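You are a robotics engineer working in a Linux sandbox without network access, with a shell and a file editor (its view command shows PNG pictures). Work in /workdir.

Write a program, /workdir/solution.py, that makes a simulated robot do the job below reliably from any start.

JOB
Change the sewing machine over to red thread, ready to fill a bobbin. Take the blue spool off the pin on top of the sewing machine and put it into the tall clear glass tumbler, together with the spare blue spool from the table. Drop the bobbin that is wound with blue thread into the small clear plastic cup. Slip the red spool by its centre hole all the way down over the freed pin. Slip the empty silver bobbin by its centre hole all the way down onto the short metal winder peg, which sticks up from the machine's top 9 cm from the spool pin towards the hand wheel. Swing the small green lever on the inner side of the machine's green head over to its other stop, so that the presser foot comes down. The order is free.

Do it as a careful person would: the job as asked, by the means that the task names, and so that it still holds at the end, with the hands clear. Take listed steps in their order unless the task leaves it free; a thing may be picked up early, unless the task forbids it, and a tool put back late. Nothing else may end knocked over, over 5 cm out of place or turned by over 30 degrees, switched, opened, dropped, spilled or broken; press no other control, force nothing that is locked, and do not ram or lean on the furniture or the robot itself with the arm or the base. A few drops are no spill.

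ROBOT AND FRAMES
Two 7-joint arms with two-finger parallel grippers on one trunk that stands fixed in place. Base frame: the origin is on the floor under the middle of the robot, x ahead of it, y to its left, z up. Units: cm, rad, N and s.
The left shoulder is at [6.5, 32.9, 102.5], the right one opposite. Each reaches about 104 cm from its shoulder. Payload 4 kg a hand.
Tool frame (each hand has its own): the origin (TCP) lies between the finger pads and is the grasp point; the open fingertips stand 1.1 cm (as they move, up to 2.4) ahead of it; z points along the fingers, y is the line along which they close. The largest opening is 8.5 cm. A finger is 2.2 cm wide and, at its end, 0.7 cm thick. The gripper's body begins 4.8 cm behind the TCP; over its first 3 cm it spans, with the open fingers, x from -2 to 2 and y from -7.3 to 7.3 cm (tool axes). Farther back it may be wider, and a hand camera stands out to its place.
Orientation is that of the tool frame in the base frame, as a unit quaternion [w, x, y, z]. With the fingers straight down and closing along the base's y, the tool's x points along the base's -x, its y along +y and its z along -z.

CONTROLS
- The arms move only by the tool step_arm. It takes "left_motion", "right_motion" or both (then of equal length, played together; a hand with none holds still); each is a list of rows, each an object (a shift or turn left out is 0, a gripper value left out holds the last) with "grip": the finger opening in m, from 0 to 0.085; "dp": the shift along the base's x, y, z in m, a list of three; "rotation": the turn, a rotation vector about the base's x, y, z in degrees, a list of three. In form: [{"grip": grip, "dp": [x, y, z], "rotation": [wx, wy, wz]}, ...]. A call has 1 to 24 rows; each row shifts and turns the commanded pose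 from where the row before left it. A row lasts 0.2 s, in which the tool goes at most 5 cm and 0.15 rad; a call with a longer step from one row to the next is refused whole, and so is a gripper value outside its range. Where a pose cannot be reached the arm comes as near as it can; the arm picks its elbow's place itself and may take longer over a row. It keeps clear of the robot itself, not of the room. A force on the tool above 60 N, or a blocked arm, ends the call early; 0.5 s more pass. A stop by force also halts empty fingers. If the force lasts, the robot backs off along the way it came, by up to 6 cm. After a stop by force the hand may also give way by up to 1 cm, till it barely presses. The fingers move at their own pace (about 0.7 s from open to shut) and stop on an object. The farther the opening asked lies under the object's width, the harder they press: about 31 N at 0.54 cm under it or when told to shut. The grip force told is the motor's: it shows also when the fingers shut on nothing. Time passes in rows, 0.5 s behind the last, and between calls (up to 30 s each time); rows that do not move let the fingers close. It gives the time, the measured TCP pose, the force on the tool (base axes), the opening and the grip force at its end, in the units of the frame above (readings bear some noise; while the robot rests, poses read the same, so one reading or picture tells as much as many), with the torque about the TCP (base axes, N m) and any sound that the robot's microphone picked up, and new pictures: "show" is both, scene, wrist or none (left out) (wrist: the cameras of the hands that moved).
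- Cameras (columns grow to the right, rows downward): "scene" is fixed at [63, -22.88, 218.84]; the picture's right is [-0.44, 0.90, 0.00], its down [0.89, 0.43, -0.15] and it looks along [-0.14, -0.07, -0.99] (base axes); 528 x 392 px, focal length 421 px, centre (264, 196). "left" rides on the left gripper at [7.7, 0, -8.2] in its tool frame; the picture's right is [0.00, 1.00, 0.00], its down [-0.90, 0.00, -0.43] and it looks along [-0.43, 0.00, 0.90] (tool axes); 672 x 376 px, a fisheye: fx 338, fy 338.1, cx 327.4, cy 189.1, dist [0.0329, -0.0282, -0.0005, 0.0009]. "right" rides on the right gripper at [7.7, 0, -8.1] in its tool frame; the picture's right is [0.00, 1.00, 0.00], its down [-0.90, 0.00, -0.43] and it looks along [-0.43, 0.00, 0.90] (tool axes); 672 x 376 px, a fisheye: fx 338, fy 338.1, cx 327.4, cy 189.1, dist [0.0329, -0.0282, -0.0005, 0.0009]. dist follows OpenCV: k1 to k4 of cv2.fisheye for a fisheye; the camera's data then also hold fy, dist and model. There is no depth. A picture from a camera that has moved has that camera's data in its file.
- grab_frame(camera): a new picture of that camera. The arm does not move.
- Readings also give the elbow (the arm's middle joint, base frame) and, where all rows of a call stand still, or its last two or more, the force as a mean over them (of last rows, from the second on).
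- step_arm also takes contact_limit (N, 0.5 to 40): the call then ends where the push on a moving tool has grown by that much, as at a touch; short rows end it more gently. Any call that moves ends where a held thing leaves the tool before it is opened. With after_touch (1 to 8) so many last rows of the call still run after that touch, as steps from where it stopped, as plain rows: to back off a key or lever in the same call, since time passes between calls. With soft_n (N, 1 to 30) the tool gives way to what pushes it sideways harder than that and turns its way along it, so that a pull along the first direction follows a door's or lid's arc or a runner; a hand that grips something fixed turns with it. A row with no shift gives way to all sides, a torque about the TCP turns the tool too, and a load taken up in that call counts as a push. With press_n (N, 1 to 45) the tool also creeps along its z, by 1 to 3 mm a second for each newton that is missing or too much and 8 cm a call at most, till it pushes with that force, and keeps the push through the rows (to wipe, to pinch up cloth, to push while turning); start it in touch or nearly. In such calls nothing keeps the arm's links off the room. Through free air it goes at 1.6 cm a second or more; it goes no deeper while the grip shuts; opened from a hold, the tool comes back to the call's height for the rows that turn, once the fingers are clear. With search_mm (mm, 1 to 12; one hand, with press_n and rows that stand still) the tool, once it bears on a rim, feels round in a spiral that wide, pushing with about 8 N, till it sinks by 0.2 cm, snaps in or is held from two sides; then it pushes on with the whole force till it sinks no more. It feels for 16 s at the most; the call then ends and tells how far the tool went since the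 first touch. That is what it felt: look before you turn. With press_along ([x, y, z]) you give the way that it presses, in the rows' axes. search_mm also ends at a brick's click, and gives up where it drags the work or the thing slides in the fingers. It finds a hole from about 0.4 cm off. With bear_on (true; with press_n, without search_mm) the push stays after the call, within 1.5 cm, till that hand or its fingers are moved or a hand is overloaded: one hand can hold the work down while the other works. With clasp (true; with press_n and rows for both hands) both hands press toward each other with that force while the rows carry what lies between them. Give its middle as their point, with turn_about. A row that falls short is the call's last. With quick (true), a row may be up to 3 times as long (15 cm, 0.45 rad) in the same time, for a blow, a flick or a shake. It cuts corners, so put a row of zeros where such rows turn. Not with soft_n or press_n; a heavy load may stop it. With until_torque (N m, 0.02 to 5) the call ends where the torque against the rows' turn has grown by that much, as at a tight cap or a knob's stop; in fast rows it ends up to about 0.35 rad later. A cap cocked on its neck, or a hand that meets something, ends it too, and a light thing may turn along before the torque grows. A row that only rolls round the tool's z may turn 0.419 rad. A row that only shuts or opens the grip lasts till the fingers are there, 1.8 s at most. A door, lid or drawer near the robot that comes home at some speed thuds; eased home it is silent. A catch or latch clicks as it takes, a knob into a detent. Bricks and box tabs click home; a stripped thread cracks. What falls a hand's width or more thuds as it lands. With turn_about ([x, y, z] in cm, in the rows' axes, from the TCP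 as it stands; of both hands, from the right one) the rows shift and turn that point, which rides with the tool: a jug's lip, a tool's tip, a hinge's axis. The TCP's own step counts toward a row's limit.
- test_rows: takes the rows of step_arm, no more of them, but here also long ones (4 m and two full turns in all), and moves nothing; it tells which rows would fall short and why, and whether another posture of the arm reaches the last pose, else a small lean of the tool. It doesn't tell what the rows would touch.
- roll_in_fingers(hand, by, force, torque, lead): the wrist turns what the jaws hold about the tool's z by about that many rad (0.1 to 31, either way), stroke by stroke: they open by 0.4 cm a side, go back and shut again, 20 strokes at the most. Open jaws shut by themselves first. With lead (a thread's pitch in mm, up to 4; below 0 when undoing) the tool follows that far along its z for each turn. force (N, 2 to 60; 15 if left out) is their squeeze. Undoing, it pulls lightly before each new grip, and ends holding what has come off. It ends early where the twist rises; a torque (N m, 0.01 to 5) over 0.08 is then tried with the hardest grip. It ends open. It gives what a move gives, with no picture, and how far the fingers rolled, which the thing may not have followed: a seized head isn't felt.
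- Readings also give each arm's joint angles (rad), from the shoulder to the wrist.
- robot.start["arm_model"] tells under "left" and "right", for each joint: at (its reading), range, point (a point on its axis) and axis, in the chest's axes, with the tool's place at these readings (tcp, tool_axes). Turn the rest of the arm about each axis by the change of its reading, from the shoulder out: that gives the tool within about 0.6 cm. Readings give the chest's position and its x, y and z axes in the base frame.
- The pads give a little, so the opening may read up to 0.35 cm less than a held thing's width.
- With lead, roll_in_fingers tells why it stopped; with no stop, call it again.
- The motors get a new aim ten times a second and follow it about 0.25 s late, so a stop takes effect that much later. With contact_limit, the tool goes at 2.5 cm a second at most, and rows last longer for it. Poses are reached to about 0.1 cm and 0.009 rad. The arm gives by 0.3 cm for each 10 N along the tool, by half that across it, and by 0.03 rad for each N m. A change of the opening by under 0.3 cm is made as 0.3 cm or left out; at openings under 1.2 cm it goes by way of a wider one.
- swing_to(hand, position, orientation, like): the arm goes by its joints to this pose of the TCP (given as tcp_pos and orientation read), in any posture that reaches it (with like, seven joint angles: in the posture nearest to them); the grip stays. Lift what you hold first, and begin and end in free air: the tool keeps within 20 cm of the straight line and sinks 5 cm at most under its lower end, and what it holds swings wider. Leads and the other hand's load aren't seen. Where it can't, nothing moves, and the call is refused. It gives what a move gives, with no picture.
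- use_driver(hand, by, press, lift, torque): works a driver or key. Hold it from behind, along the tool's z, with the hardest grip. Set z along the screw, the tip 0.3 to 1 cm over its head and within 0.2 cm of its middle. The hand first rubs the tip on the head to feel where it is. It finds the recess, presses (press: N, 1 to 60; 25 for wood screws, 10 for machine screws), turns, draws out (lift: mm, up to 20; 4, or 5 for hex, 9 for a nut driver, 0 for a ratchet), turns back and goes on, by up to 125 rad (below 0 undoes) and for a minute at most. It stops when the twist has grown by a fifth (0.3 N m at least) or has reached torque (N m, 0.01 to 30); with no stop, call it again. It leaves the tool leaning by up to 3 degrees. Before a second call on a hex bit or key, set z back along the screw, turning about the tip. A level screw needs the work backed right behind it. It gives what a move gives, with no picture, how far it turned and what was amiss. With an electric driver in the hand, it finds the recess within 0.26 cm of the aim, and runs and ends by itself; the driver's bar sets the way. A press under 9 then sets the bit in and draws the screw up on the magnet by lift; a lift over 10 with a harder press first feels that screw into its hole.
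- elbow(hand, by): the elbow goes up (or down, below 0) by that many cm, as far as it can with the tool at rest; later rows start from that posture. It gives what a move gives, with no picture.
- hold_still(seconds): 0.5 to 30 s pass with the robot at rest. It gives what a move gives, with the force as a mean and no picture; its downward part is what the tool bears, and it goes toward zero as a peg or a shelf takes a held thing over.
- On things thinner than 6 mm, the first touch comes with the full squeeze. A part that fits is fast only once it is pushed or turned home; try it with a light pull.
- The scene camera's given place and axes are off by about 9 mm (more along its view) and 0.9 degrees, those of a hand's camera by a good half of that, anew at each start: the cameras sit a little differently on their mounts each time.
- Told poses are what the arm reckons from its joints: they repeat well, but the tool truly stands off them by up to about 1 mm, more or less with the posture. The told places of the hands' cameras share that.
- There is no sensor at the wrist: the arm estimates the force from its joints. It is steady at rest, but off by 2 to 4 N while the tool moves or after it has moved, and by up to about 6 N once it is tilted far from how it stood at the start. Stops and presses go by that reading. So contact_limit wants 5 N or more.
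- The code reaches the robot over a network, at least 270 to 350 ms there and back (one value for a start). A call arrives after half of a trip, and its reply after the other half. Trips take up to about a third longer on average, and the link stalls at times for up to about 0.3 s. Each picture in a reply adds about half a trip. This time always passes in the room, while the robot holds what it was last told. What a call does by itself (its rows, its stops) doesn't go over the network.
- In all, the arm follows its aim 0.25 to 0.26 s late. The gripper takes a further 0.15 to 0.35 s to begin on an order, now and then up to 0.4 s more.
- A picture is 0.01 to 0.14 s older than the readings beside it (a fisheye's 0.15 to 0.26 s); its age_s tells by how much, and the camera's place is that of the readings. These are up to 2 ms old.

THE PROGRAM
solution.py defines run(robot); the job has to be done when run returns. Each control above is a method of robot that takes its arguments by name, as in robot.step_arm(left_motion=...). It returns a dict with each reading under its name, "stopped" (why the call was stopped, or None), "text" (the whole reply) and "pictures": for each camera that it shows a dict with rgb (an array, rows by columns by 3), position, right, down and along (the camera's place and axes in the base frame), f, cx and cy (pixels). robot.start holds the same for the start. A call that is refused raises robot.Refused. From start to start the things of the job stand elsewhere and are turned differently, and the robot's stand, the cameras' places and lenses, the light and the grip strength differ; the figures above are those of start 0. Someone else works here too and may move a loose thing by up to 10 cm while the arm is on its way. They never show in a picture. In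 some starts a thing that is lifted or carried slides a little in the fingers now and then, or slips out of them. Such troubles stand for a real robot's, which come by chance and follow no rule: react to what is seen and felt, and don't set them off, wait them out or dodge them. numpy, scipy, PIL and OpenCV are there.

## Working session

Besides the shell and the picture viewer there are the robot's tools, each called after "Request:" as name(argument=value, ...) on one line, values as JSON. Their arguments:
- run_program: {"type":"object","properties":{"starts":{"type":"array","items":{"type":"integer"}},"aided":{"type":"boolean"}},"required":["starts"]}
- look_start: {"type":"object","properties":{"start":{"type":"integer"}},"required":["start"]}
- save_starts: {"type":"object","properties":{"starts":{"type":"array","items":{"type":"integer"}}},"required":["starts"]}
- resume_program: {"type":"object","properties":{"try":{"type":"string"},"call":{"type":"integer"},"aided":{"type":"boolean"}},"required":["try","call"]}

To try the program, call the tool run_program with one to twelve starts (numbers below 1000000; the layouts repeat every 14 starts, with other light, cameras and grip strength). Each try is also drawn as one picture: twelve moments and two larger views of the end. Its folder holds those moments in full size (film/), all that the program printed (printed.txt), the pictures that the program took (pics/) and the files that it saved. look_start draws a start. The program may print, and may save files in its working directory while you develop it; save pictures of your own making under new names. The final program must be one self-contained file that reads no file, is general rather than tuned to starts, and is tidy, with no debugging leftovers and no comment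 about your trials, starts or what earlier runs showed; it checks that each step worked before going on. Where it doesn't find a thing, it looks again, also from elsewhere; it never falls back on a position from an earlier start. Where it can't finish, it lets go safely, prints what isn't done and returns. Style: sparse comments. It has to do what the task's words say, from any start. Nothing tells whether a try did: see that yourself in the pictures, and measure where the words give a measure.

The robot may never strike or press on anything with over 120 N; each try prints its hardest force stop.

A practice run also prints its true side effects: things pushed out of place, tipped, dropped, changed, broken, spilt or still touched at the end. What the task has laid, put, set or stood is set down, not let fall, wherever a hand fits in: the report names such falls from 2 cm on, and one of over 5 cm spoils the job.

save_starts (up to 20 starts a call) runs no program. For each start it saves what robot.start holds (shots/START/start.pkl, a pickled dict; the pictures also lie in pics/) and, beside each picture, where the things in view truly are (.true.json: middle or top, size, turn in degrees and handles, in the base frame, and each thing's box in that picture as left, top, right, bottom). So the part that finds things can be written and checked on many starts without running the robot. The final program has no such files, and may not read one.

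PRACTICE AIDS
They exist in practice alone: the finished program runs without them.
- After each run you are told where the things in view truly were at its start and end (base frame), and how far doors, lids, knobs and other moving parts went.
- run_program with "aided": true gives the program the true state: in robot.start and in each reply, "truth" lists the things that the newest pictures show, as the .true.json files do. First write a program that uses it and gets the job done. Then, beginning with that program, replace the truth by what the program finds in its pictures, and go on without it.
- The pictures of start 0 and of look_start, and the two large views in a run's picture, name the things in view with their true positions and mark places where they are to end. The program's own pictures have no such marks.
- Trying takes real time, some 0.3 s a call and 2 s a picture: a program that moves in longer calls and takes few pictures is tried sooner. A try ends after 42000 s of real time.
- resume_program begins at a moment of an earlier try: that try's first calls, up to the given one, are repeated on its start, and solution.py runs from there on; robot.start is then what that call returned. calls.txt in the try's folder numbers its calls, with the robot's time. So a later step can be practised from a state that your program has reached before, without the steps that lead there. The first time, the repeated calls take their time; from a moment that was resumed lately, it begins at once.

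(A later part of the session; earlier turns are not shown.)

Request:
run_program(starts=[0,1,2,3], aided=true)

```text
start 0: the program ran to its end; ended at 1517 s after 921 calls; force stops 0; side effects: none; picture: runs/016_start0/film.png
truly, at the start (base frame, cm): thread spool middle [52.0, -52.0, 111.5], turned 90.0 degrees; tumbler middle [88.9, -18.0, 84.6], turned 84.0 degrees; thread spool middle [78.2, -22.9, 82.5], turned -9.0 degrees; bobbin middle [85.1, -26.9, 80.6], turned -78.0 degrees; dosing cup middle [93.6, -37.4, 82.6], turned -104.0 degrees; thread spool middle [46.3, -19.3, 82.5], turned 103.0 degrees; spool pin top [52.0, -52.0, 109.1], turned 180.0 degrees; bobbin middle [57.9, -20.8, 80.6], turned 95.0 degrees; bobbin winder top [43.5, -50.0, 109.4], turned 180.0 degrees; presser foot lever middle [64.7, -44.1, 97.7], turned to 50.0 degrees (shut 0.0, open 50.0); sewing machine plug middle [30.0, -78.7, 100.0], turned -180.0 degrees; sewing machine hand wheel middle [34.6, -50.0, 102.5], turned to -0.0 degrees (shut 0.0, open 360.0); bobbin winder spindle middle [43.5, -50.0, 109.7], turned to 0.0 degrees (shut 0.0, open 360.0); sewing machine cord middle [33.2, -71.4, 84.1]; bobbin winder slider middle [46.8, -47.1, 109.8], slid to 0.0 (shut 0.0, open 2.0); thread spool middle [46.1, -76.6, 130.5], turned -169.0 degrees
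truly, at the end (base frame, cm): thread spool middle [49.8, -28.0, 82.5], turned 148.0 degrees; tumbler middle [88.9, -18.0, 84.6], turned 84.0 degrees; thread spool middle [87.4, -18.3, 83.7], turned 14.0 degrees; bobbin middle [57.8, -19.9, 80.6], turned -120.0 degrees; dosing cup middle [93.6, -37.4, 82.6], turned -104.0 degrees; thread spool middle [52.0, -52.0, 111.5], turned 89.0 degrees; spool pin top [52.0, -52.0, 109.1], turned -180.0 degrees; bobbin middle [43.5, -50.0, 110.0], turned 75.0 degrees; bobbin winder top [43.5, -50.0, 109.4], turned -180.0 degrees; presser foot lever middle [64.7, -44.2, 96.0], turned to -0.0 degrees (shut 0.0, open 50.0); sewing machine plug middle [30.0, -78.7, 100.0], turned -180.0 degrees; sewing machine hand wheel middle [34.6, -50.0, 102.5], turned to 0.0 degrees (shut 0.0, open 360.0); bobbin winder spindle middle [43.5, -50.0, 109.7], turned to 0.2 degrees (shut 0.0, open 360.0); sewing machine cord middle [33.2, -71.4, 84.1]; bobbin winder slider middle [46.8, -47.1, 109.8], slid to 0.0 (shut 0.0, open 2.0); thread spool middle [46.1, -76.6, 130.5], turned -169.0 degrees
truly, parts that move: presser foot lever turns from 0 (shut) to 50 (open) degrees: 50 at the start, -0 to 50 on the way, -0 at the end; sewing machine hand wheel turns from 0 (shut) to 360 (open) degrees: -0 at the start, -0 to -0 on the way, 0 at the end; bobbin winder spindle turns from 0 (shut) to 360 (open) degrees: 0 at the start, -2.2 to 1.6 on the way, 0.2 at the end; bobbin winder slider slides from 0 (shut) to 20 (open) mm: 0 at the start, 0 to 0 on the way, 0 at the end; sewing machine speed dial turns from 0 (shut) to 110 (open) degrees: 55 at the start, 55 to 55 on the way, 55 at the end; sewing machine run button slides from 0 (shut) to 3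 (open) mm: -0 at the start, -0 to -0 on the way, -0 at the end; sewing machine power switch turns from 0 (shut) to 50 (open) degrees: -0 at the start, -0 to -0 on the way, -0 at the end; needle drawer slides from 0 (shut) to 336 (open) mm: 0 at the start, 0 to 0 on the way, 0 at the end
ch r cpu0.8: 
    reach right az -45 q [-2.3  -1.39 -1.49  1.02 -0.86  0.95 -0.74] cpu0.1
    load[279] [-0.76 -0.02  2.16] pitch 45.0 change [ 0.04 -0.05  0.04] 0.0 op 1.81 err [ 0.01 -0.13 -0.03] tilt 10 believed 10
  [279] t1441 approach.search.view r cpu0.9: cup[ 0.01 -0.15]
    reach right az -30 q [-2.64 -1.24 -1.79  0.9  -1.03  0.84 -0.21] cpu0.1
    load[280] [-0.75  0.01  2.17] pitch 45.0 change [0.01 0.03 0.01] 0.0 op 1.81 err [-0.03 -0.11  0.  ] tilt 0 believed 0
  [280] t1445 run.drop_bobbin.approach r cpu0.7: cup[-0.07 -0.13]
    load[281] [-0.77 -0.06  2.15] pitch 45.0 change [-0.02 -0.07 -0.02] 0.0 op 1.81 err [-0.01 -0.11 -0.01] tilt 0 believed 0
  [281] t1448 run.drop_bobbin.approach r cpu0.8: 
    reach right az -45 q [-2.3  -1.38 -1.52  1.03 -0.83  0.94 -0.75] cpu0.2
    load[282] [-0.86 -0.18  2.06] pitch 45.0 change [-0.09 -0.12 -0.09] 0.0 op 1.81 err [-0.   -0.09  0.  ] tilt 10 believed 10
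  [282] t1454 approach.search.view r cpu0.8: cup[0.04 0.02]
Trouble: the way keeps changing
recover t 1454.2
set_down [ 6. 32. 80.] t 1456.5
    reach right az -60 q [-1.84 -1.33 -1.43  1.51 -0.75  1.18 -0.88] cpu0.2
    load[283] [-0.77 -0.04  2.15] pitch 45.0 change [0.09 0.14 0.09] -0.0 op 1.81 err [ 0.08 -0.13  0.01] tilt 0 believed 0
  [283] t1460 recover.set_down.approach r cpu0.5: tumbler[-0.1  -0.19] blue_spool[-0.04 -0.07]
    load[284] [-0.77 -0.01  2.15] pitch 45.0 change [-0.    0.03  0.  ] 0.0 op 1.81 err [ 0.06 -0.09  0.06] tilt 0 believed 0
  [284] t1463 recover.set_down.approach r cpu0.6: blue_spool[-0.06 -0.09]
    creep True left [0.06 0.02 1.02] lag [0.06 0.02 0.34] F [-1.1 -1.3  3.6] cpu0.0
    let_go (array([ 57.78, -20.  ,  80.02]), 3.12) cpu0.0
lower_foot t 1476.8
    reach right az -75 q [-2.07 -1.48 -1.24  1.34 -0.53  1.21 -1.03] cpu0.3
    feel False left [-0.    0.02  0.08] cpu0.0
    creep True left [-0.01  0.07  2.53] lag [-0.01  0.07  0.41] F [-4.   0.1  6.4] cpu0.0
Trouble: the lever is not down
recover t 1492.6
lower_foot t 1494.1
    reach right az -75 q [-2.07 -1.47 -1.25  1.35 -0.52  1.2  -1.03] cpu0.2
    feel False left [-0.04  0.01  0.07] cpu0.0
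    creep True left [-0.05  0.03  2.54] lag [-0.05  0.03  0.42] F [-4.5 -1.7  4.2] cpu0.0
Trouble: the lever is not down
recover t 1507.6
    park right cpu0.0
Not done: blue spool from the pin into the tumbler
Not done: blue bobbin into the cup
Not done: presser foot down
mounts [[ 0.    0.    0.    0.    0.    0.  ]
 [-0.02  0.11  0.43 -0.93 -0.11  0.21]] end t 1516.4

start 1: the program ran to its end; ended at 498 s after 275 calls; force stops 0; side effects: none; picture: runs/016_start1/film.png
truly, at the start (base frame, cm): thread spool middle [80.6, -42.4, 111.5], turned 135.0 degrees; tumbler middle [64.6, -8.3, 84.6], turned 132.0 degrees; thread spool middle [78.8, -4.8, 82.5], turned 161.0 degrees; bobbin middle [88.4, -3.5, 80.6], turned 135.0 degrees; dosing cup middle [84.5, 3.5, 82.6], turned 65.0 degrees; thread spool middle [54.7, -18.6, 82.5], turned -88.0 degrees; spool pin top [80.6, -42.4, 109.1], turned -135.0 degrees; bobbin middle [61.6, -15.8, 80.6], turned -40.0 degrees; bobbin winder top [73.2, -47.0, 109.4], turned -135.0 degrees; presser foot lever middle [84.0, -27.8, 97.7], turned to 50.0 degrees (shut 0.0, open 50.0); thimble middle [42.4, -35.4, 81.0], turned 135.0 degrees; sewing machine speed dial middle [66.7, -42.0, 99.0], turned to 55.0 degrees (shut 0.0, open 110.0); sewing machine power switch middle [64.6, -44.1, 90.5], turned to -0.0 degrees (shut 0.0, open 50.0); sewing machine hand wheel middle [66.9, -53.3, 102.5], turned to -0.0 degrees (shut 0.0, open 360.0); bobbin winder slider middle [73.5, -42.6, 109.8], slid to 0.0 (shut 0.0, open 2.0); bobbin winder spindle middle [73.2, -47.0, 109.7], turned to 0.0 degrees (shut 0.0, open 360.0)
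truly, at the end (base frame, cm): thread spool middle [66.2, -7.8, 83.7], turned 149.0 degrees; tumbler middle [64.6, -8.3, 84.6], turned 131.0 degrees; thread spool middle [63.1, -8.7, 83.7], turned 143.0 degrees; bobbin middle [88.4, -3.5, 80.6], turned 135.0 degrees; dosing cup middle [84.5, 3.5, 82.6], turned 65.0 degrees; thread spool middle [80.6, -42.4, 111.5], turned -58.0 degrees; spool pin top [80.6, -42.4, 109.1], turned -135.0 degrees; bobbin middle [73.2, -47.0, 110.0], turned -59.0 degrees; bobbin winder top [73.2, -47.0, 109.4], turned -137.0 degrees; presser foot lever middle [84.1, -27.9, 96.0], turned to -0.0 degrees (shut 0.0, open 50.0); thimble middle [42.4, -35.4, 81.0], turned 135.0 degrees; sewing machine speed dial middle [66.7, -42.0, 99.0], turned to 55.0 degrees (shut 0.0, open 110.0); sewing machine power switch middle [64.6, -44.1, 90.5], turned to -0.0 degrees (shut 0.0, open 50.0); sewing machine hand wheel middle [66.9, -53.3, 102.5], turned to 0.0 degrees (shut 0.0, open 360.0); bobbin winder slider middle [73.5, -42.6, 109.8], slid to 0.0 (shut 0.0, open 2.0)
truly, parts that move: presser foot lever turns from 0 (shut) to 50 (open) degrees: 50 at the start, -0 to 50 on the way, -0 at the end; sewing machine speed dial turns from 0 (shut) to 110 (open) degrees: 55 at the start, 55 to 55 on the way, 55 at the end; sewing machine power switch turns from 0 (shut) to 50 (open) degrees: -0 at the start, -0 to -0 on the way, -0 at the end; sewing machine hand wheel turns from 0 (shut) to 360 (open) degrees: -0 at the start, -0 to -0 on the way, 0 at the end; bobbin winder slider slides from 0 (shut) to 20 (open) mm: 0 at the start, 0 to 0 on the way, 0 at the end; bobbin winder spindle turns from 0 (shut) to 360 (open) degrees: 0 at the start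, -2.3 to 0.1 on the way, -2.3 at the end; sewing machine run button slides from 0 (shut) to 3 (open) mm: -0 at the start, -0 to -0 on the way, -0 at the end; bobbin cover slides from 0 (shut) to 36 (open) mm: 0 at the start, 0 to 0 on the way, 0 at the end
.44 -0.98  0.8  -0.18] cpu0.3
    feel False left [-0.03  0.06  0.04] cpu0.0
    creep True left [-0.01  0.06  2.27] lag [-0.01  0.06  0.35] F [-1.4  1.2  2.7] cpu0.0
Trouble: the lever is not down
recover t 457.8
lower_foot t 459.3
    reach right az -75 q [ 1.13  1.11  1.71  1.44 -0.98  0.8  -0.18] cpu0.2
    feel False left [0.01 0.06 0.04] cpu0.0
    creep True left [-0.01  0.07  2.27] lag [-0.01  0.07  0.35] F [-1.1  1.   3.7] cpu0.0
drop_bobbin t 475.9
    choose ([('r', 45), ('r', 58), ('l', 45), ('l', 25), ('l', 58)], None) cpu0.3
shift_aside blue bobbin right tilt45 t 475.9
    choose ([('r', 45), ('r', 25), ('r', 5), ('r', 58), ('l', 45), ('l', 25), ('l', 58)], None) cpu0.5
    choose ([('r', 45), ('r', 25), ('r', 5), ('r', 58), ('l', 45), ('l', 58)], None) cpu0.4
    choose ([('r', 45), ('r', 25), ('r', 5), ('r', 58), ('l', 45), ('l', 25), ('l', 58)], None) cpu0.5
    choose ([('r', 45), ('r', 25), ('r', 5), ('r', 58), ('l', 45), ('l', 58)], None) cpu0.4
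    choose ([('r', 45), ('r', 25), ('r', 5), ('r', 58), ('l', 58)], None) cpu0.4
    choose ([('r', 45), ('r', 25), ('r', 5), ('r', 58), ('l', 45), ('l', 25), ('l', 58)], None) cpu0.4
    choose ([('r', 45), ('r', 25), ('r', 5), ('r', 58), ('l', 45), ('l', 58)], None) cpu0.4
    choose ([('r', 45), ('r', 58), ('l', 45), ('l', 25), ('l', 58)], None) cpu0.3
Trouble: no grasp suits the blue bobbin
recover t 475.9
drop_bobbin t 481.8
    choose ([('r', 45), ('r', 58), ('l', 45), ('l', 25), ('l', 58)], None) cpu0.3
shift_aside blue bobbin right tilt45 t 481.8
    choose ([('r', 45), ('r', 25), ('r', 5), ('r', 58), ('l', 45), ('l', 25), ('l', 58)], None) cpu0.4
    choose ([('r', 45), ('r', 25), ('r', 5), ('r', 58), ('l', 45), ('l', 58)], None) cpu0.4
    choose ([('r', 45), ('r', 25), ('r', 5), ('r', 58), ('l', 45), ('l', 25), ('l', 58)], None) cpu0.4
    choose ([('r', 45), ('r', 25), ('r', 5), ('r', 58), ('l', 45), ('l', 58)], None) cpu0.4
    choose ([('r', 45), ('r', 25), ('r', 5), ('r', 58), ('l', 58)], None) cpu0.4
    choose ([('r', 45), ('r', 25), ('r', 5), ('r', 58), ('l', 45), ('l', 25), ('l', 58)], None) cpu0.4
    choose ([('r', 45), ('r', 25), ('r', 5), ('r', 58), ('l', 45), ('l', 58)], None) cpu0.4
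    choose ([('r', 45), ('r', 58), ('l', 45), ('l', 25), ('l', 58)], None) cpu0.3
Trouble: no grasp suits the blue bobbin
recover t 481.8
    park right cpu0.0
Not done: blue bobbin into the cup
mounts [[ 0.    0.    0.    0.    0.    0.  ]
 [-0.12  0.03 -1.33  0.5   0.69  0.61]] end t 498.1

start 2: the program ran to its end; ended at 337 s after 202 calls; force stops 0; side effects: none; picture: runs/016_start2/film.png
truly, at the start (base frame, cm): thread spool middle [66.5, -63.6, 111.5], turned 135.0 degrees; tumbler middle [54.7, -28.3, 84.6], turned -110.0 degrees; thread spool middle [65.9, -23.1, 82.5], turned -90.0 degrees; bobbin middle [70.3, -25.0, 80.6], turned -138.0 degrees; dosing cup middle [75.4, -14.3, 82.6], turned 58.0 degrees; thread spool middle [40.0, -40.8, 82.5], turned -164.0 degrees; spool pin top [66.5, -63.6, 109.1], turned -135.0 degrees; bobbin middle [43.5, -35.4, 80.6], turned -166.0 degrees; bobbin winder top [59.0, -68.2, 109.4], turned -135.0 degrees; presser foot lever middle [69.9, -49.1, 97.7], turned to 50.0 degrees (shut 0.0, open 50.0); thimble middle [28.3, -56.6, 81.0], turned 135.0 degrees; sewing machine hand wheel middle [52.7, -74.6, 102.5], turned to -0.0 degrees (shut 0.0, open 360.0); sewing machine speed dial middle [52.6, -63.2, 99.0], turned to 55.0 degrees (shut 0.0, open 110.0); sewing machine power switch middle [50.5, -65.3, 90.5], turned to -0.0 degrees (shut 0.0, open 50.0); bobbin winder spindle middle [59.0, -68.2, 109.7], turned to 0.0 degrees (shut 0.0, open 360.0); bobbin winder slider middle [59.3, -63.9, 109.8], slid to 0.0 (shut 0.0, open 2.0)
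truly, at the end (base frame, cm): thread spool middle [55.0, -29.8, 83.7], turned 91.0 degrees; tumbler middle [54.7, -28.3, 84.6], turned -110.0 degrees; thread spool middle [54.4, -26.8, 83.7], turned -105.0 degrees; bobbin middle [75.3, -14.2, 81.0], turned -126.0 degrees; dosing cup middle [75.4, -14.3, 82.6], turned 58.0 degrees; thread spool middle [66.4, -63.6, 111.5], turned -119.0 degrees; spool pin top [66.5, -63.6, 109.1], turned -135.0 degrees; bobbin middle [59.1, -68.2, 110.0], turned -166.0 degrees; bobbin winder top [59.0, -68.2, 109.4], turned -135.0 degrees; presser foot lever middle [70.0, -49.1, 96.0], turned to -0.0 degrees (shut 0.0, open 50.0); thimble middle [28.3, -56.6, 81.0], turned 135.0 degrees; sewing machine hand wheel middle [52.7, -74.6, 102.5], turned to 0.0 degrees (shut 0.0, open 360.0); sewing machine speed dial middle [52.6, -63.2, 99.0], turned to 55.0 degrees (shut 0.0, open 110.0); bobbin winder slider middle [59.3, -63.9, 109.8], slid to 0.0 (shut 0.0, open 2.0)
truly, parts that move: presser foot lever turns from 0 (shut) to 50 (open) degrees: 50 at the start, -0 to 50 on the way, -0 at the end; sewing machine hand wheel turns from 0 (shut) to 360 (open) degrees: -0 at the start, -0 to -0 on the way, 0 at the end; sewing machine speed dial turns from 0 (shut) to 110 (open) degrees: 55 at the start, 55 to 55 on the way, 55 at the end; sewing machine power switch turns from 0 (shut) to 50 (open) degrees: -0 at the start, -0 to -0 on the way, -0 at the end; bobbin winder spindle turns from 0 (shut) to 360 (open) degrees: 0 at the start, -1.6 to 0.1 on the way, 0.1 at the end; bobbin winder slider slides from 0 (shut) to 20 (open) mm: 0 at the start, 0 to 0 on the way, 0 at the end; sewing machine run button slides from 0 (shut)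 to 3 (open) mm: -0 at the start, -0 to -0 on the way, -0 at the end; bobbin cover slides from 0 (shut) to 36 (open) mm: 0 at the start, 0 to 0 on the way, 0 at the end
.7  0.9  2.5]
      tap [-0.01 -0.01 -0.34] [-2.2  1.6  1.3]
    creep True left [-0.04 -0.02  3.94] lag [-0.04 -0.02  1.63] F [-3.7  3.4 21.5] cpu0.0
    load[36] [-0.79 -0.02  2.14] pitch 45.0 change [ 0.01 -0.03  0.01] 0.0 op 2.07 err [ 0.06 -0.06 -0.08] tilt 1 believed 1
    let_go (array([ 59.07, -68.27, 109.35]), 2.57) cpu0.0
  [37] t268 mount_bobbin.thread.verify r cpu0.4: 
    is_seated True cpu0.0
drop_bobbin t 268.0
    choose ([('r', 25), ('l', 25)], ('right', 25)) cpu0.2
pick blue bobbin right tilt25 t 268.0
    reach right az -91 q [ 0.48  0.69  0.22  1.27  0.3   1.   -1.25] cpu0.3
  [38] t275 fetch.pick.approach r cpu0.2: cup[-0.01 -0.04] blue_bobbin[-0.02 -0.08]
  [39] t277 fetch.pick.approach r cpu0.3: blue_bobbin[-0.04 -0.09]
    feel False left [0.03 0.   0.01] cpu0.0
    load[40] [-0.45 -0.01  2.19] pitch 25.0 change [ 0.02 -0.01  0.01] 0.0 op 2.07 err [ 0.02 -0.1   0.  ] tilt 0 believed 0
    reach right az -76 q [ 0.55  0.8   0.16  1.06  0.29  1.05 -1.09] cpu0.2
    load[41] [-0.46 -0.04  2.19] pitch 25.0 change [-0.01 -0.03 -0.  ] -0.0 op 2.07 err [ 0.06 -0.09  0.09] tilt 0 believed 0
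  [41] t288 run.drop_bobbin.approach r cpu0.1: tumbler[ 0.02 -0.04] cup[-0.02 -0.05]
    load[42] [-0.46 -0.    2.19] pitch 25.0 change [ 0.    0.04 -0.  ] -0.0 op 2.07 err [ 0.09 -0.1   0.  ] tilt 0 believed 0
  [42] t290 run.drop_bobbin.approach r cpu0.3: cup[-0.02 -0.04]
    feel False left [-0.03  0.02  0.03] cpu0.0
    load[43] [-0.43 -0.05  2.2 ] pitch 25.0 change [ 0.03 -0.05  0.01] -0.0 op 2.07 err [ 0.1  -0.09  0.  ] tilt 0 believed 0
  [43] t293 run.drop_bobbin.check_unmoved r cpu0.3: cup[-0.02 -0.05]
    let_go (array([ 75.41, -14.29,  84.38]), 2.5) cpu0.0
  [44] t299 run.drop_bobbin.verify r cpu0.1: tumbler[ 0.01 -0.05] cup[-0.02 -0.06]
    shows_blue False cpu0.0
    reach right az -76 q [ 0.56  0.73  0.13  0.98  0.3   1.2  -1.08] cpu0.1
  [45] t301 drop_bobbin.verify.view r cpu0.1: tumbler[-0.   -0.04] cup[-0.02 -0.05]
    shows_blue False cpu0.0
    reach right az -91 q [ 0.92  0.95  0.42  1.08  0.53  1.11 -1.7 ] cpu0.1
  [46] t303 drop_bobbin.verify.view r cpu0.0: tumbler[ 0.03 -0.04] cup[-0.01 -0.07]
lower_foot t 303.2
    reach right az -90 q [ 0.78  0.33  0.72  1.88  1.    0.59 -1.66] cpu0.6
    feel False left [0.   0.01 0.05] cpu0.0
    creep True left [0.   0.   2.25] lag [0.   0.   0.52] F [-4.2 -0.1  9.1] cpu0.0
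    park right cpu0.1
mounts [[ 0.    0.    0.    0.    0.    0.  ]
 [ 0.25 -0.51 -1.01 -0.17 -0.9   0.94]] end t 337.1

start 3: the program ran to its end; ended at 341 s after 198 calls; force stops 0; side effects: none; picture: runs/016_start3/film.png
truly, at the start (base frame, cm): thread spool middle [27.0, -87.0, 111.5], turned 90.0 degrees; tumbler middle [39.8, -59.8, 84.6], turned -176.0 degrees; thread spool middle [56.9, -56.0, 82.5], turned -73.0 degrees; bobbin middle [63.3, -66.1, 80.6], turned 96.0 degrees; dosing cup middle [65.4, -59.0, 82.6], turned 169.0 degrees; thread spool middle [19.8, -51.7, 82.5], turned 80.0 degrees; spool pin top [27.0, -87.0, 109.1], turned 180.0 degrees; bobbin middle [36.2, -52.8, 80.6], turned -55.0 degrees; bobbin winder top [18.5, -85.0, 109.4], turned 180.0 degrees; presser foot lever middle [39.7, -79.1, 97.7], turned to 50.0 degrees (shut 0.0, open 50.0); sewing machine speed dial middle [17.5, -76.9, 99.0], turned to 55.0 degrees (shut 0.0, open 110.0); sewing machine hand wheel middle [9.6, -85.0, 102.5], turned to -0.0 degrees (shut 0.0, open 360.0); bobbin winder slider middle [21.8, -82.1, 109.8], slid to 0.0 (shut 0.0, open 2.0); bobbin winder spindle middle [18.5, -85.0, 109.7], turned to 0.0 degrees (shut 0.0, open 360.0); sewing machine power switch middle [14.5, -76.9, 90.5], turned to -0.0 degrees (shut 0.0, open 50.0); thimble middle [5.0, -55.0, 81.0], turned 90.0 degrees
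truly, at the end (base frame, cm): thread spool middle [39.4, -61.3, 83.7], turned 45.0 degrees; tumbler middle [39.8, -59.8, 84.6], turned -176.0 degrees; thread spool middle [40.2, -58.2, 83.7], turned -107.0 degrees; bobbin middle [65.5, -59.0, 81.0], turned 80.0 degrees; dosing cup middle [65.4, -59.0, 82.6], turned 169.0 degrees; thread spool middle [27.0, -87.0, 111.5], turned 124.0 degrees; spool pin top [27.0, -87.0, 109.1], turned -180.0 degrees; bobbin middle [18.5, -85.0, 110.0], turned -60.0 degrees; bobbin winder top [18.5, -85.0, 109.4], turned -159.0 degrees; presser foot lever middle [39.7, -79.2, 96.0], turned to -0.0 degrees (shut 0.0, open 50.0); sewing machine speed dial middle [17.5, -76.9, 99.0], turned to 55.0 degrees (shut 0.0, open 110.0); sewing machine hand wheel middle [9.6, -85.0, 102.5], turned to -0.0 degrees (shut 0.0, open 360.0); bobbin winder slider middle [21.8, -82.1, 109.8], slid to 0.0 (shut 0.0, open 2.0); bobbin winder spindle middle [18.5, -85.0, 109.7], turned to 21.2 degrees (shut 0.0, open 360.0); sewing machine power switch middle [14.5, -76.9, 90.5], turned to -0.0 degrees (shut 0.0, open 50.0); thimble middle [5.0, -55.0, 81.0], turned 90.0 degrees
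truly, parts that move: presser foot lever turns from 0 (shut) to 50 (open) degrees: 50 at the start, -0 to 50 on the way, -0 at the end; sewing machine speed dial turns from 0 (shut) to 110 (open) degrees: 55 at the start, 55 to 55 on the way, 55 at the end; sewing machine hand wheel turns from 0 (shut) to 360 (open) degrees: -0 at the start, -0 to -0 on the way, -0 at the end; bobbin winder slider slides from 0 (shut) to 20 (open) mm: 0 at the start, 0 to 0 on the way, 0 at the end; bobbin winder spindle turns from 0 (shut) to 360 (open) degrees: 0 at the start, 0 to 21.2 on the way, 21.2 at the end; sewing machine power switch turns from 0 (shut) to 50 (open) degrees: -0 at the start, -0 to -0 on the way, -0 at the end; sewing machine run button slides from 0 (shut) to 3 (open) mm: -0 at the start, -0 to -0 on the way, -0 at the end; bobbin cover slides from 0 (shut) to 36 (open) mm: 0 at the start, 0 to 0 on the way, 0 at the end
 t236 mount_bobbin.thread.approach r cpu0.5: 
find_hole [ -8.01   2.68 113.89]  t 239.2
      tap [ 0.21 -0.03  0.75] [-0.5  0.5  0.2]
    creep True left [ 0.02 -0.02  0.83] lag [ 0.02 -0.01  0.39] F [-0.2  2.6  8.6] cpu0.0
      tap [-0.   -0.06 -0.06] [-0.9  1.1  6.8]
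      tap [ 0.03  0.   -0.06] [0.1 2.4 7.6]
      tap [-0.06 -0.01 -0.07] [-1.   2.8  7.7]
      tap [-0.03  0.08 -0.29] [0.7 0.5 4. ]
    creep True left [ 0.01 -0.02  3.45] lag [ 0.01 -0.02  1.52] F [-0.6  6.6 27.7] cpu0.0
    load[36] [-0.45 -0.01  1.75] pitch 43.3 change [ 0.35 -0.02 -0.37] -1.7 op 1.81 err [-0.01 -0.05 -0.06] tilt 0 believed 3
    let_go (array([ 18.57, -84.95, 109.45]), 2.59) cpu0.0
  [37] t281 mount_bobbin.thread.verify r cpu0.5: 
    is_seated True cpu0.0
drop_bobbin t 281.4
    choose ([('r', 25), ('r', 10)], ('right', 25)) cpu0.3
pick blue bobbin right tilt25 t 281.4
    reach right az -105 q [-0.13  0.91  0.38  0.86  0.14  1.37 -1.5 ] cpu0.4
  [38] t289 fetch.pick.approach r cpu0.1: tumbler[ 0.05 -0.01] cup[ 0.   -0.02] blue_bobbin[ 0.01 -0.05]
  [39] t292 fetch.pick.approach r cpu0.4: blue_bobbin[ 0.02 -0.02]
    feel False left [-0.04  0.02 -0.04] cpu0.0
    load[40] [-0.49 -0.02  2.18] pitch 25.0 change [-0.01 -0.02 -0.01] 0.0 op 2.07 err [ 0.01 -0.02  0.  ] tilt 0 believed 0
    reach right az -105 q [-0.    0.93  0.37  0.82  0.14  1.44 -1.62] cpu0.2
    load[41] [-0.56 -0.06  2.15] pitch 25.0 change [-0.07 -0.04 -0.03] 0.0 op 2.07 err [ 0.07 -0.02 -0.01] tilt 0 believed 0
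  [41] t301 run.drop_bobbin.approach r cpu0.1: tumbler[ 0.05 -0.02] cup[ 0.03 -0.02]
    load[42] [-0.48 -0.02  2.18] pitch 25.0 change [0.08 0.04 0.04] -0.0 op 2.07 err [ 0.06 -0.05  0.08] tilt 0 believed 0
  [42] t303 run.drop_bobbin.approach r cpu0.3: cup[ 0.03 -0.  ]
    feel False left [-0.02  0.02 -0.03] cpu0.0
    load[43] [-0.49 -0.02  2.17] pitch 25.0 change [-0.01  0.   -0.01] 0.0 op 2.07 err [ 0.01 -0.07 -0.06] tilt 0 believed 0
  [43] t307 run.drop_bobbin.check_unmoved r cpu0.2: cup[0.   0.01]
    let_go (array([ 65.41, -58.98,  84.32]), 2.48) cpu0.0
  [44] t312 run.drop_bobbin.verify r cpu0.1: tumbler[ 0.04 -0.03] cup[ 0.01 -0.03]
lower_foot t 312.0
    reach right az -90 q [ 0.31  0.25  0.75  1.98  1.03  0.83 -1.85] cpu0.3
    feel False left [-0.03  0.08  0.06] cpu0.0
    creep True left [-0.03  0.09  2.55] lag [-0.03  0.1   0.44] F [-0.7  3.8 10.2] cpu0.0
    park right cpu0.1
mounts [[ 0.    0.    0.    0.    0.    0.  ]
 [-0.41 -0.66 -0.41  0.35 -0.02 -0.66]] end t 340.5
```

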